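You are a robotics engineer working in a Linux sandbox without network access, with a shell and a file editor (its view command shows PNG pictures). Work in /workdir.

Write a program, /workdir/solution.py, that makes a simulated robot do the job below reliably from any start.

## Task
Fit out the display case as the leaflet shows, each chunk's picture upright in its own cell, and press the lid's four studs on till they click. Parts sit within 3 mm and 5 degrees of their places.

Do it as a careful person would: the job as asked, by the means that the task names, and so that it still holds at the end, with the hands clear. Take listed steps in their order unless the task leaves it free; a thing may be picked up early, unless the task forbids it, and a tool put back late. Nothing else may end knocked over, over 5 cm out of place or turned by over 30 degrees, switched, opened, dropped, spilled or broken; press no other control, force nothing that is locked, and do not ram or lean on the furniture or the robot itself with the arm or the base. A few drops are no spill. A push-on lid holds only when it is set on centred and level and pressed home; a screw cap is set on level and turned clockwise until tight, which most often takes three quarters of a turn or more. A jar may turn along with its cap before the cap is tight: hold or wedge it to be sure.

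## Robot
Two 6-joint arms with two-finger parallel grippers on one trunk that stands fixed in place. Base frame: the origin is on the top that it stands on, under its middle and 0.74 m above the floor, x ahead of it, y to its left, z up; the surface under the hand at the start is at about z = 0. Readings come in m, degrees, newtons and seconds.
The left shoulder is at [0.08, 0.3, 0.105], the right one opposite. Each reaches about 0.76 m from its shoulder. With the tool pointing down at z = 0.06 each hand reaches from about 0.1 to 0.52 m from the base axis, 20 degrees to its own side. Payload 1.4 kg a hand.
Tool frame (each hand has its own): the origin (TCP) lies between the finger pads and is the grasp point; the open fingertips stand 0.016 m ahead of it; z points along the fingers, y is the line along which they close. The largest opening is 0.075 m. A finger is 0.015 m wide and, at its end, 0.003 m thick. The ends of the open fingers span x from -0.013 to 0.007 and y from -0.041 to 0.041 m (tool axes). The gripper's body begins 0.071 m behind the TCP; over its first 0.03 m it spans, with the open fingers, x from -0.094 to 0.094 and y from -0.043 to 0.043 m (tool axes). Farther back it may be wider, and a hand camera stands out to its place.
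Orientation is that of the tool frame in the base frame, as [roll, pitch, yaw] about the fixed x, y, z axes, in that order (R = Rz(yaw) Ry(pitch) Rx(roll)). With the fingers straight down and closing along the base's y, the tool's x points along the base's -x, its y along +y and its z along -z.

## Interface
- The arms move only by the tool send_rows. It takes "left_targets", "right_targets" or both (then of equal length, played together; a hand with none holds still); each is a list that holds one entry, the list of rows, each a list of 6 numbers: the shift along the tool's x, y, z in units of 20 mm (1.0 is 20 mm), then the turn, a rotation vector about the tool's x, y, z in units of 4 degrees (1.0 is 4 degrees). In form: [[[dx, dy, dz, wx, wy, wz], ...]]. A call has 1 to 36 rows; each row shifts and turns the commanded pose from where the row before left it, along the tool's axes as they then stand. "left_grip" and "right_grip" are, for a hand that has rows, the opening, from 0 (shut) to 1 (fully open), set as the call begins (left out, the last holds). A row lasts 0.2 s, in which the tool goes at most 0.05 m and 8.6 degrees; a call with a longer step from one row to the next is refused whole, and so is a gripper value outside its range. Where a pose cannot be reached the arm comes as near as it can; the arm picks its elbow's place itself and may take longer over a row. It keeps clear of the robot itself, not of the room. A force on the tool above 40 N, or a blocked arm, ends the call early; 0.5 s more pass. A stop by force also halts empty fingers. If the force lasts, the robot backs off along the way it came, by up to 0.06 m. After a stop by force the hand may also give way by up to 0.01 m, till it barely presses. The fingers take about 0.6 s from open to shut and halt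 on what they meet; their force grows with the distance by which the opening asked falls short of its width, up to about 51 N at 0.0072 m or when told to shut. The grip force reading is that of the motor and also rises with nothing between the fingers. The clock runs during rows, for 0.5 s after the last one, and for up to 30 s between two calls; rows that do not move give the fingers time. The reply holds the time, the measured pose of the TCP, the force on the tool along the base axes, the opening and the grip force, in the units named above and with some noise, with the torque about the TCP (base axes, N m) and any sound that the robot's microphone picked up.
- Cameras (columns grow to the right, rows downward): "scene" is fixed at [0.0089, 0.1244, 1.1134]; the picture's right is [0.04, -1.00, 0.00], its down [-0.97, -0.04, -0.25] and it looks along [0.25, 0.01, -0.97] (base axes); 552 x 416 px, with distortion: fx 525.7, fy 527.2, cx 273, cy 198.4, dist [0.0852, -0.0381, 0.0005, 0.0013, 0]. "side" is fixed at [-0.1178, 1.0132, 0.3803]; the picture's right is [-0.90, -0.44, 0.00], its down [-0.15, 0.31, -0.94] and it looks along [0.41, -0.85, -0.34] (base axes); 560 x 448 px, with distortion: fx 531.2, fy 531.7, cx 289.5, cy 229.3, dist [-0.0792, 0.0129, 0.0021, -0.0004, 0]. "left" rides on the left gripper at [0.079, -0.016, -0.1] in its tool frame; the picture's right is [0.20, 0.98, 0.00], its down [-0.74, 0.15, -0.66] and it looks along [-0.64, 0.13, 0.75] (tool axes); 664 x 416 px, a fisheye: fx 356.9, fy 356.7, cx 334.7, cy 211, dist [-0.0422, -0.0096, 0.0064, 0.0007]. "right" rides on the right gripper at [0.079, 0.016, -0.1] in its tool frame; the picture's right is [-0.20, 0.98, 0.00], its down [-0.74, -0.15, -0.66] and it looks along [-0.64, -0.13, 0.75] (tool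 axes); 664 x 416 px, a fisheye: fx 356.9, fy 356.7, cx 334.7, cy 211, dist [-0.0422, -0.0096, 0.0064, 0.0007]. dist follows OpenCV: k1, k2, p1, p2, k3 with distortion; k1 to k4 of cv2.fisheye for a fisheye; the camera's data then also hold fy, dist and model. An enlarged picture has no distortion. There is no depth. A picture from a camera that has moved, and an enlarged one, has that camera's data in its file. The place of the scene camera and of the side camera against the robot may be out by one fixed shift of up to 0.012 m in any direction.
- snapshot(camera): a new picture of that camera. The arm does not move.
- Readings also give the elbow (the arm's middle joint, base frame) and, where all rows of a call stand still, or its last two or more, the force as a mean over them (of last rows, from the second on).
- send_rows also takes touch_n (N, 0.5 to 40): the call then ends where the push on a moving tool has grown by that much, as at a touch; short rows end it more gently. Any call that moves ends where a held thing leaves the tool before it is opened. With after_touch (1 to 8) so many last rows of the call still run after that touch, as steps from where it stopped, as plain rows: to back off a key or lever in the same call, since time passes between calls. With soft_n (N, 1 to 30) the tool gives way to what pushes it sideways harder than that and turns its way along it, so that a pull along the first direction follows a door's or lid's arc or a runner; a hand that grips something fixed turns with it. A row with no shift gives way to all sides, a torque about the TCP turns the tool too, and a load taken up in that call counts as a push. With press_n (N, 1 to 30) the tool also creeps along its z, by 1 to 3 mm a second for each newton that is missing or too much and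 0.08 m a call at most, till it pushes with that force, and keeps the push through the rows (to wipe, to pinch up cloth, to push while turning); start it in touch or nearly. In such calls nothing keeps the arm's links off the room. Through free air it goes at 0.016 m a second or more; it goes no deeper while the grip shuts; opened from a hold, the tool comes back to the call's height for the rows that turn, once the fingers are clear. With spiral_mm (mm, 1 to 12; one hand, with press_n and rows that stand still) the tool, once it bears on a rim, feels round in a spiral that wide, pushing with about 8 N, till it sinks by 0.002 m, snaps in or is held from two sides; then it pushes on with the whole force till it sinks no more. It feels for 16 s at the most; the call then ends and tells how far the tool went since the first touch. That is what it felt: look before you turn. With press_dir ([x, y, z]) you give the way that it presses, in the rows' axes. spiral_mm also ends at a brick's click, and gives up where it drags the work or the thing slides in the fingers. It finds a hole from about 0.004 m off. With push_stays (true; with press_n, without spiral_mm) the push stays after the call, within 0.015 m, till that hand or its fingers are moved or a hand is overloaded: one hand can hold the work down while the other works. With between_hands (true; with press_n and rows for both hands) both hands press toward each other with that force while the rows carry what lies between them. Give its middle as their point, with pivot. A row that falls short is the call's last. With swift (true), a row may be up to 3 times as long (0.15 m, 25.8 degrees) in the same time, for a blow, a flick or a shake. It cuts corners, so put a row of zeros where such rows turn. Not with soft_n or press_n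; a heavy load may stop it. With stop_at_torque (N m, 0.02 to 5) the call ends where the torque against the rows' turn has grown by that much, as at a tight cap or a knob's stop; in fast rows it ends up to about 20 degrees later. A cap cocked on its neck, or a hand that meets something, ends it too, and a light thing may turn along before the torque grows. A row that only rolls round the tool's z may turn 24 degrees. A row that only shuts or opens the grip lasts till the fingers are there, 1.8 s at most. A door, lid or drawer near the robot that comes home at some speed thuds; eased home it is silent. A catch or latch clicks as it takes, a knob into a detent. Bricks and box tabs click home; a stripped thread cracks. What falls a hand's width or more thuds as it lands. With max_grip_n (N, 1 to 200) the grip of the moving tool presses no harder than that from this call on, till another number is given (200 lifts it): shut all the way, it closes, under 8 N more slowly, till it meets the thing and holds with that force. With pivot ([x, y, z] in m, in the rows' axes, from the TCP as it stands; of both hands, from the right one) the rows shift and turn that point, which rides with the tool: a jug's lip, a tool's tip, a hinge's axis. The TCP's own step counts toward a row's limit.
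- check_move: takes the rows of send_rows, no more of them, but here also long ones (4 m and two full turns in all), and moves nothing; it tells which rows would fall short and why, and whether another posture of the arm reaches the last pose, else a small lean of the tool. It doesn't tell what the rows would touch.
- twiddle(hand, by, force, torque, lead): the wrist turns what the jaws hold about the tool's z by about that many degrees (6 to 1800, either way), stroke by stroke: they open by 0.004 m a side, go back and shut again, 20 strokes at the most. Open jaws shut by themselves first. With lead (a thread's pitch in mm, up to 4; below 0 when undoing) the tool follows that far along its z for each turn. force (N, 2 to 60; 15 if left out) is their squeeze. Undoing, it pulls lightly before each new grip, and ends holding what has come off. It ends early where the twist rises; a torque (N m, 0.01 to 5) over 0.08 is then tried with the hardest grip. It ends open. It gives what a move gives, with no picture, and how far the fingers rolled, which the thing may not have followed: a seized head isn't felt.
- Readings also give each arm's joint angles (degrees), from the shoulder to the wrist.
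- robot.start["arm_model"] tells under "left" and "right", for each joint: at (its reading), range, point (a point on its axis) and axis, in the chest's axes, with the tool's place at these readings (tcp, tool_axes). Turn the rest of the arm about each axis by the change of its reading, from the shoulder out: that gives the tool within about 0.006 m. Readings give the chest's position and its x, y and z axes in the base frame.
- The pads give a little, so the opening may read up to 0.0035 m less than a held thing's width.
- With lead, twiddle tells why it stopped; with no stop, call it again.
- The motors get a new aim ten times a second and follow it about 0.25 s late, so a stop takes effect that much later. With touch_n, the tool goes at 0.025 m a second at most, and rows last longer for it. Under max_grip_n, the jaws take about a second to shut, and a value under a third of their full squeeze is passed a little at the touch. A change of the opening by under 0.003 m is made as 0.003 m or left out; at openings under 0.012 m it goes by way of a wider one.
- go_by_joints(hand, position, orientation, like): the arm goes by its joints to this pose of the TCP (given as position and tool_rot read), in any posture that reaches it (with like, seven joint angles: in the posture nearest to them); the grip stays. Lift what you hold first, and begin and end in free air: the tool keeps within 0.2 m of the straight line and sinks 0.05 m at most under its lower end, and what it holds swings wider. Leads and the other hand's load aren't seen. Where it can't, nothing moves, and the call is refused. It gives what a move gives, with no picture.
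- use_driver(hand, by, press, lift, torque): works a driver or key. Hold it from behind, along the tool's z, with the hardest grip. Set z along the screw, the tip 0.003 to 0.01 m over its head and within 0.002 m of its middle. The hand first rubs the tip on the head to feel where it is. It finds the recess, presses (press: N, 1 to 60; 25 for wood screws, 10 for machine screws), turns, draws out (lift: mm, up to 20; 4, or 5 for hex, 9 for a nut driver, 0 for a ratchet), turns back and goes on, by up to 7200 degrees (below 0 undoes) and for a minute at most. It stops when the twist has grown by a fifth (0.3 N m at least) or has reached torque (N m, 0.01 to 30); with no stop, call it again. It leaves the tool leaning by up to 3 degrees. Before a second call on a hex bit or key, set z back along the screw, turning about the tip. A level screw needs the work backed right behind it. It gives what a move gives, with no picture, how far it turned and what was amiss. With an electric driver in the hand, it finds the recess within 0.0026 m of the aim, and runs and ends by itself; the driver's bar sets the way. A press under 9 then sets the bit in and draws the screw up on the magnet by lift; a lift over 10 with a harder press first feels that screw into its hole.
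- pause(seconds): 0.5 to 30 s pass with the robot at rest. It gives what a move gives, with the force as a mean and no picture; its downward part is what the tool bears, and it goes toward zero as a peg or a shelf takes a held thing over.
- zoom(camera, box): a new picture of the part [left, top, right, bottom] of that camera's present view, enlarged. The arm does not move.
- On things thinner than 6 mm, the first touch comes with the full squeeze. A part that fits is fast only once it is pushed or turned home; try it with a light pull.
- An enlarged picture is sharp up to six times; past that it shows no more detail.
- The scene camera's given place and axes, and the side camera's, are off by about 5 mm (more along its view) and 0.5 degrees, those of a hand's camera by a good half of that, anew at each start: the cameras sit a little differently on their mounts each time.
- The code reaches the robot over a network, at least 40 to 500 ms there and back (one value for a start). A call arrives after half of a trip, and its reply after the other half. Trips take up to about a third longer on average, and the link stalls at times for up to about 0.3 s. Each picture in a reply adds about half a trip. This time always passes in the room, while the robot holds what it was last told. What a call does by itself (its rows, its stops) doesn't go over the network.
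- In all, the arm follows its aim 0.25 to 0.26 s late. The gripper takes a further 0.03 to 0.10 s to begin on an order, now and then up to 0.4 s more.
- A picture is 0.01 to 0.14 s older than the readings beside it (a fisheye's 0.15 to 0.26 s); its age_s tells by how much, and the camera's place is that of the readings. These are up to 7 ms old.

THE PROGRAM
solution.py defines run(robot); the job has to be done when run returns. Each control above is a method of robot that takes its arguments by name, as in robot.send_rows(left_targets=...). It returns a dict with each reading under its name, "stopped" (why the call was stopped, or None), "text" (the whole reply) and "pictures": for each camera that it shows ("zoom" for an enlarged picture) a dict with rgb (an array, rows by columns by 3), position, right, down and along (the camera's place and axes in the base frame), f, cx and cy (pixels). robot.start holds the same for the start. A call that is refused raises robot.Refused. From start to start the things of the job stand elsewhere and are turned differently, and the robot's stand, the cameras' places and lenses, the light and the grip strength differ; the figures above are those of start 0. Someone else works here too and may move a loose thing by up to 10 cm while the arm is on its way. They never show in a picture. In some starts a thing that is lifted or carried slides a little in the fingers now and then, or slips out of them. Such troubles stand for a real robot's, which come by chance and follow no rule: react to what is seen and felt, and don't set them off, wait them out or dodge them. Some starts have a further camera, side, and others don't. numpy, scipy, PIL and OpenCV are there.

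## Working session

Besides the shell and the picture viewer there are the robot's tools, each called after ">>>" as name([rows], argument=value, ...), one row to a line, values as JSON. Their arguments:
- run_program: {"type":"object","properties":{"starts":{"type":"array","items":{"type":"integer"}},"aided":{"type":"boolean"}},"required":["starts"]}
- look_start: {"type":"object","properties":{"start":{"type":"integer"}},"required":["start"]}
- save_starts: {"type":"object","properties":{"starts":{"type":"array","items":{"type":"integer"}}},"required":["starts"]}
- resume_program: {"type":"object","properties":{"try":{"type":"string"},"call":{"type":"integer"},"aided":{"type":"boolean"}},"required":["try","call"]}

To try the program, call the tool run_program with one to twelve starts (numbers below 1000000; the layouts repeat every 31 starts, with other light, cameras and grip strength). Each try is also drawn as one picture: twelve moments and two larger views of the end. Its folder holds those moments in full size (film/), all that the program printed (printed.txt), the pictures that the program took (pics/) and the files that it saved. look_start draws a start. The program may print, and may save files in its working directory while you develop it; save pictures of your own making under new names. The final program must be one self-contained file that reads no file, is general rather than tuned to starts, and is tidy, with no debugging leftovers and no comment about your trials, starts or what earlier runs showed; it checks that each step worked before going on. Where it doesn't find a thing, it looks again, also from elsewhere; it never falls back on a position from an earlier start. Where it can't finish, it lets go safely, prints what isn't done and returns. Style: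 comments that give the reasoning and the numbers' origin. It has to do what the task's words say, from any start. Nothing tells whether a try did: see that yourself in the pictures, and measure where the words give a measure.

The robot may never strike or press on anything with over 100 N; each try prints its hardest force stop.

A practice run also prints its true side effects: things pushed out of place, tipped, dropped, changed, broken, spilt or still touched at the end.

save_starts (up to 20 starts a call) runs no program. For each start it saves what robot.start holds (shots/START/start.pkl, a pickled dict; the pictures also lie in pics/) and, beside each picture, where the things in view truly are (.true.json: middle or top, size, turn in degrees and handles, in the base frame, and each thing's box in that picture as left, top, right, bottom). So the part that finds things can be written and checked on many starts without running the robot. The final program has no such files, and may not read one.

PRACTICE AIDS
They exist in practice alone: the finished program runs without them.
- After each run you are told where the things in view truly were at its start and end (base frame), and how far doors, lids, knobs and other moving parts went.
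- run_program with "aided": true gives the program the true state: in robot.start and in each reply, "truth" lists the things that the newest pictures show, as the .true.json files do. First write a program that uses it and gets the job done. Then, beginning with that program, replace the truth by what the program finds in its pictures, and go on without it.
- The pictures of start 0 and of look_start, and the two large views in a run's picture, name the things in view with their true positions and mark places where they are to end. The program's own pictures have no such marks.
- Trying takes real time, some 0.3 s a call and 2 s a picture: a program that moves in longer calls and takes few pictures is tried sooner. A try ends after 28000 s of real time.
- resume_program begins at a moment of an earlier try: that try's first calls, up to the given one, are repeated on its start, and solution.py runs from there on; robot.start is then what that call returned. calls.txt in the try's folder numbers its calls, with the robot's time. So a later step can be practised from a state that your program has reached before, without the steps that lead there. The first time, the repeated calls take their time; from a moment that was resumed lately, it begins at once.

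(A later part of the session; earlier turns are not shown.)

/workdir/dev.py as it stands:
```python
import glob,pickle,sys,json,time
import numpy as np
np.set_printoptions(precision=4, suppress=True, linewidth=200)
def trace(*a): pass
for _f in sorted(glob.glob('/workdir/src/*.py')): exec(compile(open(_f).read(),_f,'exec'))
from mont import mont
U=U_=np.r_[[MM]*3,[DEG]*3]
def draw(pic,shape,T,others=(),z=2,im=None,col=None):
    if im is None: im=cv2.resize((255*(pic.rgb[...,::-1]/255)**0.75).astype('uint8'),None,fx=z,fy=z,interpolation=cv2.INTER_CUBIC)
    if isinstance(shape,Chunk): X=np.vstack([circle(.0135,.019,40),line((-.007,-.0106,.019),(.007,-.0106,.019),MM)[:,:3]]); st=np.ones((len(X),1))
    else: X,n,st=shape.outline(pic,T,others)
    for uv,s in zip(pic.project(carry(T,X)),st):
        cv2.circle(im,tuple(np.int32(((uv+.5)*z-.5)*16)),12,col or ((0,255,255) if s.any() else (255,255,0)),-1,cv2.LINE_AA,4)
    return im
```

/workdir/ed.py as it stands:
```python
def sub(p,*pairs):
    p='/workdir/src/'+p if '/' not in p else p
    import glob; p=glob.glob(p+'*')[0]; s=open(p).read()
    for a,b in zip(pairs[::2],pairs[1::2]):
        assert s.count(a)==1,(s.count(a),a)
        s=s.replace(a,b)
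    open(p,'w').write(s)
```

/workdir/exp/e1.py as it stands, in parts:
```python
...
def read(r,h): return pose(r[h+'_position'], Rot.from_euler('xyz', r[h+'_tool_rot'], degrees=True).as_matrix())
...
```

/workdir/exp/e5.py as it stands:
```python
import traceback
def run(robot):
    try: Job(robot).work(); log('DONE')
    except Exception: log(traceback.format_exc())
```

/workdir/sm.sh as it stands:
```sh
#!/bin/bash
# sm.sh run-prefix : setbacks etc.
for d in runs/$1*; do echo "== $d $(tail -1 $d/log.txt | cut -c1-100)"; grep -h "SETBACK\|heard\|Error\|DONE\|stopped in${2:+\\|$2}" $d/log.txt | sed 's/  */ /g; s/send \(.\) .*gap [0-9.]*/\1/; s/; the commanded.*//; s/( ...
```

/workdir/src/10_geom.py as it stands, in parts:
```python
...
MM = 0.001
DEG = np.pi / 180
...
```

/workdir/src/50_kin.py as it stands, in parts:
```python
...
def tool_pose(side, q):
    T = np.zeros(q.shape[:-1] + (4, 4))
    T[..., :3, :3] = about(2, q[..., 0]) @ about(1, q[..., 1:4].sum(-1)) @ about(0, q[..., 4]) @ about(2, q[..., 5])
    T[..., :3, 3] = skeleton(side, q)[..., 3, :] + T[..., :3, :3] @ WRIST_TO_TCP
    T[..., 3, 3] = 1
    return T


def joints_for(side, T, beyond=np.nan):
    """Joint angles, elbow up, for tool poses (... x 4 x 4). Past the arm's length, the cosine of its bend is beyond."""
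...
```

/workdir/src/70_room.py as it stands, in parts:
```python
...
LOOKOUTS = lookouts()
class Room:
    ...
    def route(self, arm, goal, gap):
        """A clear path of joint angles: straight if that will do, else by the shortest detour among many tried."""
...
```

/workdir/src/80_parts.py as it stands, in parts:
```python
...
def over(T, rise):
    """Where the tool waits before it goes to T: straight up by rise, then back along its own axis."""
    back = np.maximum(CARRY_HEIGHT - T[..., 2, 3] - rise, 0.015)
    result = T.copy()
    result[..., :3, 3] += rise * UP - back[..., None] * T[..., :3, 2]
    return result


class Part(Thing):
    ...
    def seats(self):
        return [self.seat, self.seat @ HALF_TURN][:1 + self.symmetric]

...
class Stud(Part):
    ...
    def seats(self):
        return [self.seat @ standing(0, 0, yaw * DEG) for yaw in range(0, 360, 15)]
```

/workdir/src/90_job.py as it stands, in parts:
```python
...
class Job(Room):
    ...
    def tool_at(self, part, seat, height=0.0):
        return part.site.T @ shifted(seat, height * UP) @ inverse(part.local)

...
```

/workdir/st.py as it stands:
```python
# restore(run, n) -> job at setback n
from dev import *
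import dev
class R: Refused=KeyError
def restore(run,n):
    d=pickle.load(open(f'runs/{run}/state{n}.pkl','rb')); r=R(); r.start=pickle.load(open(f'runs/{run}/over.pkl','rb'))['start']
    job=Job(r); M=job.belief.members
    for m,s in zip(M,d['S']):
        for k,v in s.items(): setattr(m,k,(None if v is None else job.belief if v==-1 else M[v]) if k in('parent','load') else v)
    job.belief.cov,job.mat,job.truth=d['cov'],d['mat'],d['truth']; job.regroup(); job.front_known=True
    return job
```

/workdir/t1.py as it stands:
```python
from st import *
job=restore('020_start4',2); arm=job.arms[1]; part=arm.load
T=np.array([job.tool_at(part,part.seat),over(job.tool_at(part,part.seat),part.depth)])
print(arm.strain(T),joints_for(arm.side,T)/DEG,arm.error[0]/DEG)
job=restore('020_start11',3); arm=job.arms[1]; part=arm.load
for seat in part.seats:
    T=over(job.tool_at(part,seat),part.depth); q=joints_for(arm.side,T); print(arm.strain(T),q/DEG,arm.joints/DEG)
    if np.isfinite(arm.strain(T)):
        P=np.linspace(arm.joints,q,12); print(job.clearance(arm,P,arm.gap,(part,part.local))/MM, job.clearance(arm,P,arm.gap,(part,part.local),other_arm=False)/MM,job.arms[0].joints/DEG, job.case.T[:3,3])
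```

```bash
cd /workdir && export OMP_NUM_THREADS=1 && python - <<'E'
from ed import sub
sub('65','''        cost = np.maximum(1.2 - spare / (9 * DEG), 0) ** 2 + np.maximum(2 - slack / 0.016, 0) ** 2
''','''        cost = (np.maximum([1.2 - spare / (9 * DEG), 3 - spare / DEG, 2 - slack / 0.016], 0) ** 2).sum(0)
''','(spare > DEG) &','(spare > 0) &')
sub('70','''        for size in np.linspace(0.1, 0.9, 120):
            aside = rng.standard_normal(6) * size * [0.4, 0.6, 0.6, 0.6, 0, 0.6]
            shares = np.sort(rng.random(2))
            routes.append([start + share * (goal - start) + aside for share in shares])
''','''        for size in np.linspace(0.1, 0.9, 120):
            corners = start + np.outer(np.sort(rng.random(2)), goal - start)
            routes.append(corners + rng.standard_normal(6) * size * [0.4, 0.6, 0.6, 0.6, 0, 0.6])
            corners[:, 1:4] = LOOKOUTS[rng.integers(len(LOOKOUTS)), 1:4]        # drawn in, with the hand hanging down
            routes.append(corners + rng.standard_normal((2, 6)) * size * [0.2, 0.1, 0.1, 0.1, 0, 1.0])
''')
sub('90','tolerance * (1 + attempt / 4)','tolerance + attempt * 0.25 * MM')
E
cat >> t1.py <<'E'
T=over(job.tool_at(part,part.seats[0]),part.depth); t0=time.time(); p=job.route(arm,joints_for(arm.side,T),arm.gap); print(time.time()-t0,tool_pose(arm.side,p)[::4,:3,3])
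E
python t1.py | tail -12; python f3.py 0 1 2 3 4 6 12 16 19 20 22 24 25 29 | cut -c1-330
```

```text
inf [ 69.5384      nan      nan      nan   4.9133 165.9934] [16.6606 40.629  56.1164 66.2992  9.9362 28.1764]
2.2978503704071045 [[ 0.5174 -0.1714  0.0941]
 [ 0.4595 -0.1843  0.1085]
 [ 0.3987 -0.2002  0.12  ]
 [ 0.3361 -0.2187  0.128 ]
 [ 0.3032 -0.2222  0.1321]
 [ 0.2968 -0.1959  0.1379]
 [ 0.2886 -0.1694  0.1435]
 [ 0.2974 -0.1234  0.1427]
 [ 0.3043 -0.0389  0.1351]
 [ 0.2888  0.0484  0.1235]
 [ 0.2502  0.1324  0.1083]]
0 23s miss [] err [-4.  0.] +-2 cas 0.82 cas 0.01 lea 1.00 lea 0.05 rac 0.90 rac 0.77 red 0.91 yel 0.78 blu 0.91 pin 0.88 gre 0.86 bla 0.82 ora 0.79 pur 0.89 lid 0.94 lid 0.19 stu 0.91 stu 0.86 stu 0.86 stu 0.89 stu 0.86 stu 0.77 stu 0.77 stu 0.46
1 23s miss [] err [ -9. -19.] +-3 cas 0.79 cas 0.22 lea 1.00 lea 0.22 rac 0.96 rac 0.52 red 0.91 yel 0.72 blu 0.92 pin 0.84 gre 0.85 bla 0.78 ora 0.80 pur 0.87 lid 0.98 lid 0.09 stu 1.00 stu 1.00 stu 1.00 stu 0.91 stu 0.91 stu 0.71 stu 0.70 stu 0.33
2 30s miss ['stud 2', 'stud 3', 'stud 4'] err [-0. 17.] +-1 cas 0.89 cas 0.30 lea 1.00 lea 0.50 rac 0.90 rac 0.67 red 0.89 yel 0.66 blu 0.90 blu 0.01 pin 0.84 gre 0.81 bla 0.82 ora 0.79 pur 0.88 lid 0.82 stu 0.44 stu 0.82 stu 0.44 stu 0.30 stu 0.26 stu 0.00 stu 0.00 stu 0.00 stu 0.44 stu 0.30 stu 0.26 stu 0.00 stu 0.00 stu 0.00 
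3 30s miss [] err [-16.  -5.] +-1 cas 0.75 cas 0.09 lea 0.07 lea 0.08 lea 0.81 lea 0.57 lea 0.81 lea 0.18 rac 0.64 rac 0.85 red 0.90 yel 0.61 blu 0.90 pin 0.84 gre 0.85 bla 0.80 ora 0.75 pur 0.87 lid 0.86 lid 0.02 stu 0.85 stu 0.76 stu 0.76 stu 0.52 stu 0.52 stu 0.50 stu 0.25 stu 0.27 stu 0.18 stu 0.23 stu 0.50 stu 0.25 stu 0.27
4 30s miss ['red chunk', 'yellow chunk', 'blue chunk', 'pink chunk', 'green chunk', 'black chunk', 'orange chunk', 'purple chunk', 'lid'] err [6. 3.] +-0 cas 0.88 cas 0.26 lea 0.98 lea 0.64 rac 0.93 rac 0.40 lid 0.18 lid 0.07 stu 1.00 stu 1.00 stu 1.00 stu 1.00 stu 1.00 stu 0.58 stu 0.60 stu 0.54 stu 0.93 stu 0.36 NP 0.03
6 33s miss [] err [-2. 10.] +-3 cas 0.79 cas 0.08 lea 1.00 lea 1.00 rac 0.86 rac 0.61 red 0.91 yel 0.73 blu 0.90 pin 0.85 gre 0.78 bla 0.79 ora 0.72 pur 0.87 lid 1.00 stu 1.00 stu 0.98 stu 0.98 stu 1.00 stu 0.98 stu 0.82 stu 0.82 stu 0.14
12 32s miss [] err [-11.   7.] +-2 cas 0.86 cas 0.30 lea 0.63 lea 1.00 rac 0.89 rac 0.66 red 0.91 yel 0.67 blu 0.90 blu 0.90 pin 0.87 gre 0.76 gre 0.76 bla 0.90 ora 0.81 ora 0.81 pur 0.91 pur 0.91 lid 0.83 stu 0.89 stu 0.59 stu 0.61 stu 0.73 stu 0.61 stu 0.86 stu 0.59 stu 0.28 stu 0.28 stu 0.00 stu 0.01 stu 0.00
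16 30s miss ['red chunk', 'pink chunk'] err [0. 0.] +-2 cas 0.52 cas 0.24 cas 0.31 cas 0.12 cas 0.09 cas 0.10 lea 1.00 lea 0.44 rac 0.97 rac 0.71 yel 0.67 blu 0.88 blu 0.88 gre 0.81 gre 0.81 bla 0.86 ora 0.80 ora 0.80 pur 0.89 pur 0.89 lid 0.82 lid 0.83 stu 0.98 stu 0.95 stu 0.95 stu 0.97 stu 0.95 stu 0.94 stu 0.92 stu 0.28
19 28s miss ['red chunk', 'yellow chunk', 'blue chunk', 'pink chunk', 'black chunk', 'orange chunk', 'purple chunk'] err [-6.  4.] +-5 cas 0.92 cas 0.92 lea 1.00 lea 0.68 rac 0.92 rac 0.35 gre 0.59 lid 0.87 lid 1.00 stu 1.00 stu 0.76 stu 0.76 stu 0.92 stu 0.76 stu 0.90 stu 0.76 stu 0.36 NP 0.57
20 30s miss ['pink chunk', 'green chunk'] err [2. 1.] +-2 cas 0.73 cas 0.28 lea 1.00 lea 1.00 rac 0.88 rac 0.65 red 0.90 yel 0.79 blu 0.93 bla 0.83 ora 0.81 pur 0.89 lid 1.00 lid 0.70 stu 0.71 stu 0.95 stu 0.70 stu 0.73 stu 0.70 stu 0.86 stu 0.71 stu 0.34
22 30s miss ['green chunk', 'black chunk'] err [5. 1.] +-1 cas 0.79 cas 0.29 lea 1.00 lea 0.04 rac 0.85 rac 0.63 red 0.85 yel 0.70 blu 0.88 blu 0.11 pin 0.85 ora 0.77 pur 0.89 lid 0.97 lid 0.06 stu 1.00 stu 0.95 stu 0.97 stu 1.00 stu 0.97 stu 0.64 stu 0.65 stu 0.47
24 31s miss [] err [1. 3.] +-2 cas 0.91 cas 0.31 lea 1.00 lea 0.08 rac 0.88 rac 0.70 red 0.90 yel 0.67 blu 0.54 pin 0.83 gre 0.82 bla 0.76 ora 0.79 pur 0.89 lid 0.77 lid 0.36 stu 1.00 stu 0.83 stu 0.83 stu 1.00 stu 0.83 stu 0.83 stu 0.83 stu 0.14 NP 0.04
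25 32s miss [] err [-8. -5.] +-1 cas 0.93 cas 0.28 lea 1.00 lea 1.00 rac 0.88 rac 0.68 red 0.86 yel 0.67 blu 0.87 pin 0.82 gre 0.80 bla 0.77 ora 0.73 pur 0.86 lid 0.93 lid 0.07 stu 1.00 stu 0.97 stu 0.97 stu 1.00 stu 0.97 stu 1.00 stu 0.97 stu 0.29
29 32s miss ['rack'] err [-3. -2.] +-3 cas 0.96 cas 0.31 lea 1.00 lea 0.06 rac 0.16 rac 0.09 rac 0.18 rac 0.08 rac 0.19 rac 0.19 red 0.91 yel 0.75 blu 0.92 blu 0.12 pin 0.86 gre 0.88 bla 0.81 ora 0.83 pur 0.92 lid 1.00 stu 1.00 stu 0.97 stu 0.97 stu 1.00 stu 0.97 stu 1.00 stu 0.97 stu 0.49 NP 0.42
```

```bash
cd /workdir && cat src/*.py exp/trace.py exp/e5.py > solution.py && python -c "import ast;ast.parse(open('solution.py').read())"
```

```text
(no output)
```

>>> run_program(starts=[2,6,12,13,14,15,16,17,18,19,20,22], aided=true)

```text
start 2: the program ran to its end; ended at 120 s after 70 calls; force stops 0; side effects: none; picture: runs/022_start2/film.png
truly, at the start (base frame, m): display case middle [0.325, -0.19, 0.024], turned 101.0 degrees; long divider middle [0.336, 0.135, 0.019], turned -72.0 degrees; short divider middle [0.245, 0.105, 0.019], turned -72.0 degrees; short divider middle [0.275, 0.115, 0.019], turned -72.0 degrees; short divider middle [0.306, 0.125, 0.019], turned -72.0 degrees; red painted chunk middle [0.277, -0.436, 0.01], turned -55.0 degrees; yellow painted chunk middle [0.095, -0.608, 0.01], turned -172.0 degrees; blue painted chunk middle [0.333, -0.546, 0.01], turned -15.0 degrees; pink painted chunk middle [0.177, -0.464, 0.01], turned 157.0 degrees; green painted chunk middle [0.125, -0.353, 0.01], turned 84.0 degrees; black painted chunk middle [0.468, -0.327, 0.01], turned 15.0 degrees; orange painted chunk middle [0.521, -0.574, 0.01], turned -161.0 degrees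; purple painted chunk middle [0.436, -0.656, 0.01], turned 129.0 degrees; clear lid middle [0.529, -0.454, 0.012], turned -177.0 degrees; press stud middle [0.218, 0.009, 0.008], turned 19.0 degrees; press stud middle [0.141, -0.047, 0.008], turned -63.0 degrees
truly, at the end (base frame, m): display case middle [0.325, -0.19, 0.024], turned 101.0 degrees; long divider middle [0.221, -0.021, 0.003], turned 3.0 degrees; short divider middle [0.245, 0.105, 0.019], turned -72.0 degrees; short divider middle [0.275, 0.115, 0.019], turned -72.0 degrees; short divider middle [0.306, 0.125, 0.019], turned -72.0 degrees; red painted chunk middle [0.277, -0.436, 0.01], turned -55.0 degrees; yellow painted chunk middle [0.095, -0.608, 0.01], turned -172.0 degrees; blue painted chunk middle [0.333, -0.546, 0.01], turned -15.0 degrees; green painted chunk middle [0.125, -0.353, 0.01], turned 84.0 degrees; black painted chunk middle [0.468, -0.327, 0.01], turned 15.0 degrees; orange painted chunk middle [0.521, -0.574, 0.01], turned -161.0 degrees; purple painted chunk middle [0.436, -0.656, 0.01], turned 129.0 degrees; clear lid middle [0.529, -0.454, 0.012], turned -177.0 degrees; press stud middle [0.218, 0.009, 0.008], turned 19.0 degrees; press stud middle [0.141, -0.049, 0.008], turned -62.0 degrees; press stud middle [0.444, 0.149, 0.008], turned -171.0 degrees

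start 6: the program ran to its end; ended at 585 s after 269 calls; force stops 0; side effects: case yellow is still touched; picture: runs/022_start6/film.png
truly, at the start (base frame, m): display case middle [0.24, 0.172, 0.024], turned -79.0 degrees; long divider middle [0.246, 0.568, 0.019], turned -86.0 degrees; short divider middle [0.151, 0.561, 0.019], turned -86.0 degrees; short divider middle [0.182, 0.563, 0.019], turned -86.0 degrees; short divider middle [0.214, 0.565, 0.019], turned -86.0 degrees; red painted chunk middle [0.383, 0.125, 0.01], turned -144.0 degrees; yellow painted chunk middle [0.279, -0.261, 0.01], turned 84.0 degrees; blue painted chunk middle [0.262, -0.089, 0.01], turned -117.0 degrees; pink painted chunk middle [0.113, -0.167, 0.01], turned 172.0 degrees; green painted chunk middle [0.182, -0.077, 0.01], turned 175.0 degrees; black painted chunk middle [0.276, -0.167, 0.01], turned -37.0 degrees; orange painted chunk middle [0.187, -0.156, 0.01], turned -32.0 degrees; purple painted chunk middle [0.013, 0.087, 0.01], turned -63.0 degrees; clear lid middle [0.477, -0.178, 0.012], turned -58.0 degrees; press stud middle [0.007, 0.364, 0.008], turned -113.0 degrees; press stud middle [0.403, 0.49, 0.008], turned 106.0 degrees
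truly, at the end (base frame, m): display case middle [0.24, 0.172, 0.024], turned -79.0 degrees; long divider middle [0.24, 0.172, 0.022], turned 101.0 degrees; short divider middle [0.252, 0.106, 0.022], turned -169.0 degrees; short divider middle [0.227, 0.239, 0.022], turned -169.0 degrees; short divider middle [0.24, 0.172, 0.022], turned -169.0 degrees; red painted chunk middle [0.251, 0.279, 0.018], turned -79.0 degrees; yellow painted chunk middle [0.115, 0.038, 0.091], turned -121.0 degrees; blue painted chunk middle [0.262, -0.089, 0.01], turned -117.0 degrees; pink painted chunk middle [0.113, -0.167, 0.01], turned 172.0 degrees; green painted chunk middle [0.182, -0.077, 0.01], turned 175.0 degrees; black painted chunk middle [0.276, -0.167, 0.01], turned -37.0 degrees; orange painted chunk middle [0.187, -0.156, 0.01], turned -32.0 degrees; purple painted chunk middle [0.013, 0.087, 0.01], turned -63.0 degrees; clear lid middle [0.477, -0.178, 0.012], turned -58.0 degrees; press stud middle [0.007, 0.364, 0.008], turned -113.0 degrees; press stud middle [0.403, 0.49, 0.008], turned 106.0 degrees

start 12: the program ran to its end; ended at 246 s after 125 calls; force stops 1, the hardest at 44 N; side effects: none; picture: runs/022_start12/film.png
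truly, at the start (base frame, m): display case middle [0.367, 0.193, 0.024], turned -76.0 degrees; long divider middle [0.227, 0.39, 0.019], turned -95.0 degrees; short divider middle [0.131, 0.398, 0.019], turned -95.0 degrees; short divider middle [0.163, 0.395, 0.019], turned -95.0 degrees; short divider middle [0.195, 0.392, 0.019], turned -95.0 degrees; red painted chunk middle [0.129, 0.079, 0.01], turned -90.0 degrees; yellow painted chunk middle [0.135, 0.146, 0.01], turned 35.0 degrees; blue painted chunk middle [0.31, -0.043, 0.01], turned 79.0 degrees; pink painted chunk middle [0.139, 0.251, 0.01], turned -70.0 degrees; green painted chunk middle [0.214, -0.148, 0.01], turned -29.0 degrees; black painted chunk middle [0.308, -0.214, 0.01], turned -22.0 degrees; orange painted chunk middle [0.241, -0.017, 0.01], turned 83.0 degrees; purple painted chunk middle [0.186, -0.063, 0.01], turned 57.0 degrees; clear lid middle [0.622, -0.146, 0.012], turned -100.0 degrees; press stud middle [0.397, 0.658, 0.008], turned -110.0 degrees; press stud middle [0.43, 0.434, 0.008], turned 120.0 degrees
truly, at the end (base frame, m): display case middle [0.366, 0.193, 0.024], turned -76.0 degrees; long divider middle [0.366, 0.193, 0.022], turned -76.0 degrees; short divider middle [0.131, 0.398, 0.019], turned -95.0 degrees; short divider middle [0.35, 0.259, 0.022], turned -166.0 degrees; short divider middle [0.366, 0.193, 0.022], turned -166.0 degrees; red painted chunk middle [0.129, 0.079, 0.01], turned -90.0 degrees; yellow painted chunk middle [0.135, 0.146, 0.01], turned 35.0 degrees; blue painted chunk middle [0.31, -0.043, 0.01], turned 79.0 degrees; pink painted chunk middle [0.139, 0.251, 0.01], turned -70.0 degrees; green painted chunk middle [0.214, -0.148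, 0.01], turned -29.0 degrees; black painted chunk middle [0.308, -0.214, 0.01], turned -22.0 degrees; orange painted chunk middle [0.241, -0.017, 0.01], turned 83.0 degrees; purple painted chunk middle [0.186, -0.063, 0.01], turned 57.0 degrees; clear lid middle [0.622, -0.146, 0.012], turned -100.0 degrees; press stud middle [0.397, 0.658, 0.008], turned -110.0 degrees; press stud middle [0.43, 0.434, 0.008], turned 120.0 degrees

start 13: the program ran to its end; ended at 1385 s after 836 calls; force stops 0; side effects: none; picture: runs/022_start13/film.png
truly, at the start (base frame, m): display case middle [0.343, 0.207, 0.024], turned -88.0 degrees; long divider middle [0.369, 0.514, 0.019], turned -101.0 degrees; short divider middle [0.275, 0.532, 0.019], turned -101.0 degrees; short divider middle [0.306, 0.526, 0.019], turned -101.0 degrees; short divider middle [0.337, 0.52, 0.019], turned -101.0 degrees; red painted chunk middle [0.151, -0.252, 0.01], turned -113.0 degrees; yellow painted chunk middle [0.221, 0.032, 0.01], turned -150.0 degrees; blue painted chunk middle [0.401, -0.007, 0.01], turned 36.0 degrees; pink painted chunk middle [0.323, -0.002, 0.01], turned -105.0 degrees; green painted chunk middle [0.302, -0.293, 0.01], turned 9.0 degrees; black painted chunk middle [0.455, 0.058, 0.01], turned -8.0 degrees; orange painted chunk middle [0.219, -0.197, 0.01], turned 34.0 degrees; purple painted chunk middle [0.16, 0.217, 0.01], turned 88.0 degrees; clear lid middle [0.485, -0.135, 0.012], turned -3.0 degrees; press stud middle [0.486, 0.375, 0.008], turned 109.0 degrees; press stud middle [0.452, 0.282, 0.008], turned 49.0 degrees
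truly, at the end (base frame, m): display case middle [0.344, 0.207, 0.024], turned -88.0 degrees; long divider middle [0.343, 0.207, 0.022], turned -88.0 degrees; short divider middle [0.346, 0.139, 0.022], turned -178.0 degrees; short divider middle [0.341, 0.276, 0.022], turned -178.0 degrees; short divider middle [0.344, 0.207, 0.022], turned -178.0 degrees; red painted chunk middle [0.235, -0.1, 0.01], turned 29.0 degrees; yellow painted chunk middle [0.221, 0.032, 0.01], turned -150.0 degrees; blue painted chunk middle [0.401, -0.007, 0.01], turned 36.0 degrees; pink painted chunk middle [0.323, -0.002, 0.01], turned -105.0 degrees; green painted chunk middle [0.302, -0.293, 0.01], turned 9.0 degrees; black painted chunk middle [0.455, 0.058, 0.01], turned -8.0 degrees; orange painted chunk middle [0.219, -0.197, 0.01], turned 34.0 degrees; purple painted chunk middle [0.176, 0.316, 0.01], turned 96.0 degrees; clear lid middle [0.485, -0.135, 0.012], turned -3.0 degrees; press stud middle [0.486, 0.375, 0.008], turned 109.0 degrees; press stud middle [0.452, 0.282, 0.008], turned 49.0 degrees

start 14: the program ran to its end; ended at 1846 s after 916 calls; force stops 2, the hardest at 59 N; side effects: none; picture: runs/022_start14/film.png
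truly, at the start (base frame, m): display case middle [0.272, 0.114, 0.024], turned -171.0 degrees; long divider middle [0.344, 0.558, 0.019], turned -100.0 degrees; short divider middle [0.249, 0.575, 0.019], turned -100.0 degrees; short divider middle [0.281, 0.569, 0.019], turned -100.0 degrees; short divider middle [0.312, 0.564, 0.019], turned -100.0 degrees; red painted chunk middle [0.116, -0.187, 0.01], turned 157.0 degrees; yellow painted chunk middle [0.325, -0.289, 0.01], turned -47.0 degrees; blue painted chunk middle [0.288, -0.071, 0.01], turned 102.0 degrees; pink painted chunk middle [0.182, -0.135, 0.01], turned 158.0 degrees; green painted chunk middle [0.153, -0.283, 0.01], turned -39.0 degrees; black painted chunk middle [0.277, -0.126, 0.01], turned -93.0 degrees; orange painted chunk middle [0.204, -0.044, 0.01], turned 148.0 degrees; purple painted chunk middle [0.259, 0.29, 0.01], turned -89.0 degrees; clear lid middle [0.546, -0.145, 0.012], turned 155.0 degrees; press stud middle [0.325, 0.315, 0.008], turned -9.0 degrees; press stud middle [0.425, 0.266, 0.008], turned -1.0 degrees
truly, at the end (base frame, m): display case middle [0.272, 0.114, 0.024], turned -172.0 degrees; long divider middle [0.271, 0.114, 0.022], turned -172.0 degrees; short divider middle [0.204, 0.104, 0.022], turned 99.0 degrees; short divider middle [0.338, 0.124, 0.022], turned 98.0 degrees; short divider middle [0.271, 0.114, 0.022], turned 98.0 degrees; red painted chunk middle [0.376, 0.098, 0.018], turned -171.0 degrees; yellow painted chunk middle [0.31, 0.087, 0.018], turned -171.0 degrees; blue painted chunk middle [0.242, 0.077, 0.018], turned -171.0 degrees; pink painted chunk middle [0.175, 0.069, 0.018], turned -171.0 degrees; green painted chunk middle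 [0.368, 0.158, 0.018], turned -172.0 degrees; black painted chunk middle [0.302, 0.149, 0.018], turned -172.0 degrees; orange painted chunk middle [0.233, 0.137, 0.018], turned -171.0 degrees; purple painted chunk middle [0.166, 0.13, 0.018], turned -171.0 degrees; clear lid middle [0.272, 0.115, 0.048], turned -172.0 degrees; press stud middle [0.325, 0.315, 0.008], turned -9.0 degrees; press stud middle [0.419, 0.07, 0.048], turned -8.0 degrees

start 15: the program ran to its end; ended at 95 s after 110 calls; force stops 0; side effects: none; picture: runs/022_start15/film.png
truly, at the start (base frame, m): display case middle [0.34, 0.2, 0.024], turned -90.0 degrees; long divider middle [0.45, 0.526, 0.019], turned -101.0 degrees; short divider middle [0.356, 0.545, 0.019], turned -101.0 degrees; short divider middle [0.387, 0.539, 0.019], turned -101.0 degrees; short divider middle [0.419, 0.533, 0.019], turned -101.0 degrees; red painted chunk middle [0.315, -0.134, 0.01], turned 93.0 degrees; yellow painted chunk middle [0.334, -0.36, 0.01], turned -108.0 degrees; blue painted chunk middle [0.12, 0.083, 0.01], turned -125.0 degrees; pink painted chunk middle [0.459, 0.124, 0.01], turned 147.0 degrees; green painted chunk middle [0.274, -0.287, 0.01], turned 130.0 degrees; black painted chunk middle [0.099, 0.159, 0.01], turned -60.0 degrees; orange painted chunk middle [0.308, -0.016, 0.01], turned -162.0 degrees; purple painted chunk middle [0.464, 0.222, 0.01], turned 122.0 degrees; clear lid middle [0.529, -0.13, 0.012], turned -29.0 degrees; press stud middle [0.248, 0.653, 0.008], turned 52.0 degrees; press stud middle [0.456, 0.325, 0.008], turned 77.0 degrees
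truly, at the end (base frame, m): display case middle [0.34, 0.2, 0.024], turned -90.0 degrees; long divider middle [0.45, 0.526, 0.019], turned -101.0 degrees; short divider middle [0.356, 0.545, 0.019], turned -101.0 degrees; short divider middle [0.387, 0.539, 0.019], turned -101.0 degrees; short divider middle [0.419, 0.533, 0.019], turned -101.0 degrees; red painted chunk middle [0.315, -0.134, 0.01], turned 93.0 degrees; yellow painted chunk middle [0.334, -0.36, 0.01], turned -108.0 degrees; blue painted chunk middle [0.12, 0.083, 0.01], turned -125.0 degrees; pink painted chunk middle [0.459, 0.124, 0.01], turned 147.0 degrees; green painted chunk middle [0.274, -0.287, 0.01], turned 130.0 degrees; black painted chunk middle [0.099, 0.159, 0.01], turned -60.0 degrees; orange painted chunk middle [0.308, -0.016, 0.01], turned -162.0 degrees; purple painted chunk middle [0.464, 0.222, 0.01], turned 122.0 degrees; clear lid middle [0.529, -0.13, 0.012], turned -29.0 degrees; press stud middle [0.248, 0.653, 0.008], turned 52.0 degrees; press stud middle [0.456, 0.325, 0.008], turned 77.0 degrees

start 16: the program ran to its end; ended at 1230 s after 650 calls; force stops 0; side effects: none; picture: runs/022_start16/film.png
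truly, at the start (base frame, m): display case middle [0.266, -0.027, 0.024], turned -179.0 degrees; long divider middle [0.376, 0.216, 0.019], turned -91.0 degrees; short divider middle [0.28, 0.217, 0.019], turned -91.0 degrees; short divider middle [0.312, 0.216, 0.019], turned -91.0 degrees; short divider middle [0.344, 0.216, 0.019], turned -91.0 degrees; red painted chunk middle [0.38, -0.613, 0.01], turned -104.0 degrees; yellow painted chunk middle [0.288, -0.147, 0.01], turned 125.0 degrees; blue painted chunk middle [0.17, -0.274, 0.01], turned 176.0 degrees; pink painted chunk middle [0.166, -0.185, 0.01], turned 72.0 degrees; green painted chunk middle [0.368, -0.265, 0.01], turned -38.0 degrees; black painted chunk middle [0.296, -0.262, 0.01], turned 158.0 degrees; orange painted chunk middle [0.355, -0.48, 0.01], turned 33.0 degrees; purple painted chunk middle [0.465, -0.177, 0.01], turned -52.0 degrees; clear lid middle [0.572, -0.546, 0.012], turned 70.0 degrees; press stud middle [0.222, 0.323, 0.008], turned -2.0 degrees; press stud middle [0.429, 0.207, 0.008], turned 154.0 degrees
truly, at the end (base frame, m): display case middle [0.266, -0.027, 0.024], turned -179.0 degrees; long divider middle [0.266, -0.027, 0.022], turned 1.0 degrees; short divider middle [0.198, -0.027, 0.022], turned -89.0 degrees; short divider middle [0.334, -0.026, 0.022], turned -89.0 degrees; short divider middle [0.266, -0.027, 0.022], turned -89.0 degrees; red painted chunk middle [0.368, -0.057, 0.018], turned -179.0 degrees; yellow painted chunk middle [0.3, -0.058, 0.018], turned -179.0 degrees; blue painted chunk middle [0.232, -0.059, 0.018], turned -179.0 degrees; pink painted chunk middle [0.164, -0.059, 0.018], turned -178.0 degrees; green painted chunk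 middle [0.366, 0.005, 0.018], turned -180.0 degrees; black painted chunk middle [0.3, 0.005, 0.018], turned -179.0 degrees; orange painted chunk middle [0.23, 0.004, 0.018], turned -179.0 degrees; purple painted chunk middle [0.165, 0.002, 0.018], turned -179.0 degrees; clear lid middle [0.267, -0.026, 0.048], turned -179.0 degrees; press stud middle [0.128, -0.094, 0.048], turned -43.0 degrees; press stud middle [0.406, -0.09, 0.048], turned 118.0 degrees

start 17: the program ran to its end; ended at 535 s after 286 calls; force stops 0; side effects: none; picture: runs/022_start17/film.png
truly, at the start (base frame, m): display case middle [0.303, -0.155, 0.024], turned 91.0 degrees; long divider middle [0.318, 0.217, 0.019], turned -97.0 degrees; short divider middle [0.223, 0.228, 0.019], turned -97.0 degrees; short divider middle [0.255, 0.224, 0.019], turned -97.0 degrees; short divider middle [0.286, 0.221, 0.019], turned -97.0 degrees; red painted chunk middle [0.463, -0.284, 0.01], turned 102.0 degrees; yellow painted chunk middle [0.192, -0.359, 0.01], turned -16.0 degrees; blue painted chunk middle [0.129, -0.422, 0.01], turned 82.0 degrees; pink painted chunk middle [0.465, -0.138, 0.01], turned -113.0 degrees; green painted chunk middle [0.327, -0.501, 0.01], turned 129.0 degrees; black painted chunk middle [0.422, -0.529, 0.01], turned -104.0 degrees; orange painted chunk middle [0.393, -0.592, 0.01], turned -33.0 degrees; purple painted chunk middle [0.147, -0.222, 0.01], turned -172.0 degrees; clear lid middle [0.535, -0.403, 0.012], turned 2.0 degrees; press stud middle [0.453, -0.083, 0.008], turned -52.0 degrees; press stud middle [0.56, 0.331, 0.008], turned -92.0 degrees
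truly, at the end (base frame, m): display case middle [0.303, -0.156, 0.024], turned 91.0 degrees; long divider middle [0.303, -0.157, 0.022], turned -89.0 degrees; short divider middle [0.223, 0.228, 0.019], turned -97.0 degrees; short divider middle [0.254, 0.224, 0.019], turned -97.0 degrees; short divider middle [0.179, 0.019, 0.003], turned -14.0 degrees; red painted chunk middle [0.463, -0.284, 0.01], turned 102.0 degrees; yellow painted chunk middle [0.192, -0.359, 0.01], turned -16.0 degrees; blue painted chunk middle [0.129, -0.422, 0.01], turned 82.0 degrees; pink painted chunk middle [0.465, -0.138, 0.01], turned -113.0 degrees; green painted chunk middle [0.327, -0.501, 0.01], turned 129.0 degrees; black painted chunk middle [0.422, -0.529, 0.01], turned -104.0 degrees; orange painted chunk middle [0.393, -0.592, 0.01], turned -33.0 degrees; purple painted chunk middle [0.147, -0.222, 0.01], turned -172.0 degrees; clear lid middle [0.535, -0.403, 0.012], turned 2.0 degrees; press stud middle [0.453, -0.083, 0.008], turned -52.0 degrees; press stud middle [0.56, 0.331, 0.008], turned -92.0 degrees

start 18: the program ran to its end; ended at 1861 s after 1128 calls; force stops 0; side effects: none; picture: runs/022_start18/film.png
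truly, at the start (base frame, m): display case middle [0.336, 0.169, 0.024], turned 91.0 degrees; long divider middle [0.483, 0.53, 0.019], turned -98.0 degrees; short divider middle [0.388, 0.544, 0.019], turned -98.0 degrees; short divider middle [0.42, 0.539, 0.019], turned -98.0 degrees; short divider middle [0.451, 0.535, 0.019], turned -98.0 degrees; red painted chunk middle [0.341, -0.033, 0.01], turned 11.0 degrees; yellow painted chunk middle [0.091, 0.099, 0.01], turned -111.0 degrees; blue painted chunk middle [0.183, -0.132, 0.01], turned 156.0 degrees; pink painted chunk middle [0.472, 0.3, 0.01], turned -165.0 degrees; green painted chunk middle [0.158, -0.268, 0.01], turned 157.0 degrees; black painted chunk middle [0.173, 0.081, 0.01], turned 136.0 degrees; orange painted chunk middle [0.127, -0.06, 0.01], turned -119.0 degrees; purple painted chunk middle [0.18, 0.209, 0.01], turned 114.0 degrees; clear lid middle [0.565, -0.148, 0.012], turned -15.0 degrees; press stud middle [0.354, 0.442, 0.008], turned 70.0 degrees; press stud middle [0.32, 0.521, 0.008], turned 106.0 degrees
truly, at the end (base frame, m): display case middle [0.336, 0.169, 0.024], turned 91.0 degrees; long divider middle [0.336, 0.169, 0.022], turned 91.0 degrees; short divider middle [0.334, 0.237, 0.022], turned -179.0 degrees; short divider middle [0.337, 0.102, 0.022], turned -179.0 degrees; short divider middle [0.335, 0.17, 0.022], turned -179.0 degrees; red painted chunk middle [0.306, 0.068, 0.018], turned 91.0 degrees; yellow painted chunk middle [0.301, 0.135, 0.018], turned 91.0 degrees; blue painted chunk middle [0.303, 0.203, 0.018], turned 92.0 degrees; pink painted chunk middle [0.303, 0.271, 0.018], turned 91.0 degrees; green painted chunk middle [0.368, 0.067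, 0.018], turned 91.0 degrees; black painted chunk middle [0.366, 0.137, 0.018], turned 92.0 degrees; orange painted chunk middle [0.365, 0.204, 0.018], turned 91.0 degrees; purple painted chunk middle [0.363, 0.272, 0.018], turned 91.0 degrees; clear lid middle [0.337, 0.17, 0.048], turned 91.0 degrees; press stud middle [0.273, 0.029, 0.048], turned 32.0 degrees; press stud middle [0.268, 0.307, 0.048], turned 107.0 degrees

start 19: the program ran to its end; ended at 2372 s after 1253 calls; force stops 0; side effects: none; picture: runs/022_start19/film.png
truly, at the start (base frame, m): display case middle [0.287, 0.152, 0.024], turned -171.0 degrees; long divider middle [0.399, 0.464, 0.019], turned -84.0 degrees; short divider middle [0.303, 0.453, 0.019], turned -84.0 degrees; short divider middle [0.335, 0.457, 0.019], turned -84.0 degrees; short divider middle [0.367, 0.46, 0.019], turned -84.0 degrees; red painted chunk middle [0.249, -0.258, 0.01], turned -32.0 degrees; yellow painted chunk middle [0.387, -0.187, 0.01], turned -72.0 degrees; blue painted chunk middle [0.132, -0.238, 0.01], turned 20.0 degrees; pink painted chunk middle [0.323, -0.242, 0.01], turned 67.0 degrees; green painted chunk middle [0.265, -0.034, 0.01], turned 143.0 degrees; black painted chunk middle [0.111, -0.078, 0.01], turned 50.0 degrees; orange painted chunk middle [0.092, -0.158, 0.01], turned -141.0 degrees; purple painted chunk middle [0.343, -0.032, 0.01], turned 16.0 degrees; clear lid middle [0.581, -0.206, 0.012], turned 72.0 degrees; press stud middle [0.454, 0.336, 0.008], turned -80.0 degrees; press stud middle [0.45, 0.376, 0.008], turned -70.0 degrees
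truly, at the end (base frame, m): display case middle [0.286, 0.152, 0.024], turned -171.0 degrees; long divider middle [0.286, 0.152, 0.022], turned 9.0 degrees; short divider middle [0.219, 0.142, 0.022], turned 99.0 degrees; short divider middle [0.354, 0.162, 0.022], turned 99.0 degrees; short divider middle [0.286, 0.152, 0.022], turned 99.0 degrees; red painted chunk middle [0.392, 0.138, 0.018], turned -172.0 degrees; yellow painted chunk middle [0.326, 0.125, 0.018], turned -171.0 degrees; blue painted chunk middle [0.257, 0.115, 0.018], turned -171.0 degrees; pink painted chunk middle [0.19, 0.106, 0.018], turned -171.0 degrees; green painted chunk middle [0.382, 0.197, 0.018], turned -171.0 degrees; black painted chunk middle [0.314, 0.183, 0.018], turned -171.0 degrees; orange painted chunk middle [0.248, 0.176, 0.018], turned -171.0 degrees; purple painted chunk middle [0.181, 0.165, 0.018], turned -171.0 degrees; clear lid middle [0.287, 0.153, 0.048], turned -171.0 degrees; press stud middle [0.414, 0.237, 0.048], turned -95.0 degrees; press stud middle [0.434, 0.109, 0.048], turned -112.0 degrees

start 20: the program ran to its end; ended at 915 s after 519 calls; force stops 0; side effects: case stud0 is still touched; picture: runs/022_start20/film.png
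truly, at the start (base frame, m): display case middle [0.166, 0.024, 0.024], turned 98.0 degrees; long divider middle [0.402, 0.313, 0.019], turned -99.0 degrees; short divider middle [0.308, 0.329, 0.019], turned -99.0 degrees; short divider middle [0.339, 0.323, 0.019], turned -99.0 degrees; short divider middle [0.371, 0.318, 0.019], turned -99.0 degrees; yellow painted chunk middle [0.239, -0.29, 0.01], turned -58.0 degrees; blue painted chunk middle [0.318, -0.154, 0.01], turned -105.0 degrees; pink painted chunk middle [0.182, -0.434, 0.01], turned -156.0 degrees; green painted chunk middle [0.406, -0.342, 0.01], turned 18.0 degrees; black painted chunk middle [0.234, -0.199, 0.01], turned -124.0 degrees; orange painted chunk middle [0.309, -0.22, 0.01], turned 63.0 degrees; purple painted chunk middle [0.355, -0.277, 0.01], turned 88.0 degrees; clear lid middle [0.58, -0.367, 0.012], turned -63.0 degrees; press stud middle [0.619, 0.312, 0.008], turned 104.0 degrees; press stud middle [0.343, 0.136, 0.008], turned 108.0 degrees; press stud middle [0.233, 0.352, 0.008], turned 168.0 degrees
truly, at the end (base frame, m): display case middle [0.166, 0.024, 0.024], turned 98.0 degrees; long divider middle [0.166, 0.023, 0.022], turned -82.0 degrees; short divider middle [0.156, 0.091, 0.022], turned 9.0 degrees; short divider middle [0.176, -0.044, 0.022], turned -172.0 degrees; short divider middle [0.166, 0.024, 0.022], turned -171.0 degrees; red painted chunk middle [0.15, -0.082, 0.018], turned 98.0 degrees; yellow painted chunk middle [0.141, -0.015, 0.018], turned 99.0 degrees; blue painted chunk middle [0.13, 0.053, 0.018], turned 99.0 degrees; pink painted chunk middle [0.121, 0.121, 0.018], turned 99.0 degrees; green painted chunk middle [0.214, -0.072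, 0.018], turned 98.0 degrees; black painted chunk middle [0.202, -0.005, 0.018], turned 99.0 degrees; orange painted chunk middle [0.191, 0.061, 0.018], turned 99.0 degrees; purple painted chunk middle [0.182, 0.129, 0.018], turned 98.0 degrees; clear lid middle [0.167, 0.025, 0.048], turned 98.0 degrees; press stud middle [0.62, 0.312, 0.012], turned 104.0 degrees; press stud middle [0.122, -0.123, 0.048], turned 99.0 degrees

start 22: the program ran to its end; ended at 504 s after 212 calls; force stops 0; side effects: case long is still touched; picture: runs/022_start22/film.png
truly, at the start (base frame, m): display case middle [0.233, -0.118, 0.024], turned 107.0 degrees; long divider middle [0.32, 0.235, 0.019], turned -90.0 degrees; short divider middle [0.224, 0.235, 0.019], turned -90.0 degrees; short divider middle [0.256, 0.235, 0.019], turned -90.0 degrees; short divider middle [0.288, 0.235, 0.019], turned -90.0 degrees; red painted chunk middle [0.319, -0.649, 0.01], turned -67.0 degrees; yellow painted chunk middle [0.169, -0.488, 0.01], turned 144.0 degrees; blue painted chunk middle [0.187, -0.642, 0.01], turned -128.0 degrees; pink painted chunk middle [0.3, -0.463, 0.01], turned 2.0 degrees; green painted chunk middle [0.52, -0.304, 0.01], turned -99.0 degrees; black painted chunk middle [0.403, -0.263, 0.01], turned -121.0 degrees; orange painted chunk middle [0.323, -0.4, 0.01], turned 0.0 degrees; purple painted chunk middle [0.407, -0.1, 0.01], turned -45.0 degrees; clear lid middle [0.506, -0.544, 0.012], turned 122.0 degrees; press stud middle [0.087, 0.103, 0.008], turned 179.0 degrees; press stud middle [0.577, 0.275, 0.008], turned -14.0 degrees
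truly, at the end (base frame, m): display case middle [0.234, -0.123, 0.024], turned 106.0 degrees; long divider middle [0.237, -0.119, 0.049], turned -73.0 degrees; short divider middle [0.224, 0.235, 0.019], turned -90.0 degrees; short divider middle [0.256, 0.235, 0.019], turned -90.0 degrees; short divider middle [0.288, 0.235, 0.019], turned -90.0 degrees; red painted chunk middle [0.319, -0.649, 0.01], turned -67.0 degrees; yellow painted chunk middle [0.169, -0.488, 0.01], turned 144.0 degrees; blue painted chunk middle [0.187, -0.642, 0.01], turned -128.0 degrees; pink painted chunk middle [0.3, -0.463, 0.01], turned 2.0 degrees; green painted chunk middle [0.52, -0.304, 0.01], turned -99.0 degrees; black painted chunk middle [0.403, -0.263, 0.01], turned -121.0 degrees; orange painted chunk middle [0.323, -0.4, 0.01], turned 0.0 degrees; purple painted chunk middle [0.407, -0.1, 0.01], turned -45.0 degrees; clear lid middle [0.506, -0.544, 0.012], turned 122.0 degrees; press stud middle [0.087, 0.103, 0.008], turned 179.0 degrees; press stud middle [0.577, 0.275, 0.008], turned -14.0 degrees
```

```bash
cd /workdir; ./sm.sh 022 "" 9 | grep -v "heard: snap"
```

```text
== runs/022_start12 
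 15 12 r stopped in row 13 (right hand): the force on the tool passed its limit at 44 N 
 492 113 SETBACK#1 no hand can bring the short divider 3 to its seat @ install place fetch plan
 try: Job(robot).work(); log('DONE')
== runs/022_start13 
 571 150 SETBACK#1 no grip on the red chunk served @ install place fetch
 try: Job(robot).work(); log('DONE')
== runs/022_start14 
 17 12 r stopped in row 6 (right hand): the force on the tool passed its limit at 43 N 
 19 13 r stopped in row 12 (right hand): the arm was blocked (forearm on something outside)
 718 181 r stopped in row 10 (right hand): the force on the tool passed its limit at 59 N 
 733 183 SETBACK#1 the yellow chunk was not where it had been @ install place fetch take sight_part sight
1065 327 SETBACK#2 no grip on the green chunk served @ install place fetch
1271 407 SETBACK#4 the green chunk is not in the hand as it was @ install place set_in line_up see_both see_load
1304 419 SETBACK#5 the green chunk is not in the hand as it was @ install place set_in see_both see_load
1409 455 SETBACK#7 the green chunk is not in the hand as it was @ install place set_in line_up see_both see_load
1474 478 SETBACK#8 the green chunk is not in the hand as it was @ install place set_in see_both see_load
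== runs/022_start15 
 20 11 SETBACK#1 no room to fold the right arm @ survey overview park
 try: Job(robot).work(); log('DONE')
== runs/022_start16 1779 567 DONE
 668 187 SETBACK#1 the right arm was held up @ install place fetch take move follow
1779 567 DONE
== runs/022_start17 
 526 115 SETBACK#1 the long divider did not go down into its seat @ install place slot_in
 606 143 SETBACK#2 the long divider could not be lined up @ install place slot_in line_up
 835 236 l stopped in row 5 (left hand): the held thing left the tool
 835 236 SETBACK#3 the left arm was held up @ install place fetch put_down travel follow
 try: Job(robot).work(); log('DONE')
TypeError: 'NoneType' object is not callable
== runs/022_start18 
 664 184 SETBACK#1 the blue chunk was not where it had been @ install place fetch take sight_part sight
 776 237 SETBACK#2 no grip on the blue chunk served @ install place fetch
2339 835 SETBACK#10 no hand can bring the stud 4 to its seat @ install place fetch plan
 try: Job(robot).work(); log('DONE')
== runs/022_start19 3110 968 DONE
 956 194 SETBACK#1 no grip on the red chunk served @ install place fetch
1254 339 SETBACK#4 the yellow chunk was not where it had been @ install place fetch take sight_part sight
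1543 456 SETBACK#5 no grip on the green chunk served @ install place fetch
2016 579 SETBACK#8 the green chunk is not in the hand as it was @ install place set_in line_up see_both see_load
3110 968 DONE
== runs/022_start2 
 try: Job(robot).work(); log('DONE')
TypeError: 'NoneType' object is not callable
== runs/022_start20 
 249 31 SETBACK#1 the long divider cannot be fitted as it is held @ install place bring
 469 112 SETBACK#3 the short divider 2 cannot be fitted as it is held @ install place bring
1060 366 SETBACK#5 the stud 1 was not where it had been @ install place fetch take sight_part sight
1071 373 SETBACK#6 the left arm was held up @ install place fetch take move follow
1261 442 SETBACK#7 out of reach @ install place fetch take move straight
1261 442 SETBACK#8 out of reach @ back_off move straight
 try: Job(robot).work(); log('DONE')
== runs/022_start22 
 414 84 SETBACK#1 the long divider did not go down into its seat @ install place slot_in
 416 85 SETBACK#2 the long divider cannot be fitted as it is held @ install place bring
 605 148 SETBACK#3 the long divider did not go down into its seat @ install place slot_in
 775 201 SETBACK#5 out of reach @ back_off move straight
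 try: Job(robot).work(); log('DONE')
== runs/022_start6 
 643 161 SETBACK#1 no clear way for the right arm @ install place fetch put_down travel route
 643 161 SETBACK#2 the yellow chunk cannot be fitted as it is held @ install place bring
 675 174 SETBACK#3 no clear way for the right arm @ install place fetch put_down travel route
 675 174 SETBACK#4 the yellow chunk cannot be fitted as it is held @ install place bring
 708 187 SETBACK#5 no clear way for the right arm @ install place fetch put_down travel route
 708 187 SETBACK#6 the yellow chunk cannot be fitted as it is held @ install place bring
 740 200 SETBACK#7 no clear way for the right arm @ install place fetch put_down travel route
 740 200 SETBACK#8 the yellow chunk cannot be fitted as it is held @ install place bring
 772 213 SETBACK#9 no clear way for the right arm @ install place fetch put_down travel route
```

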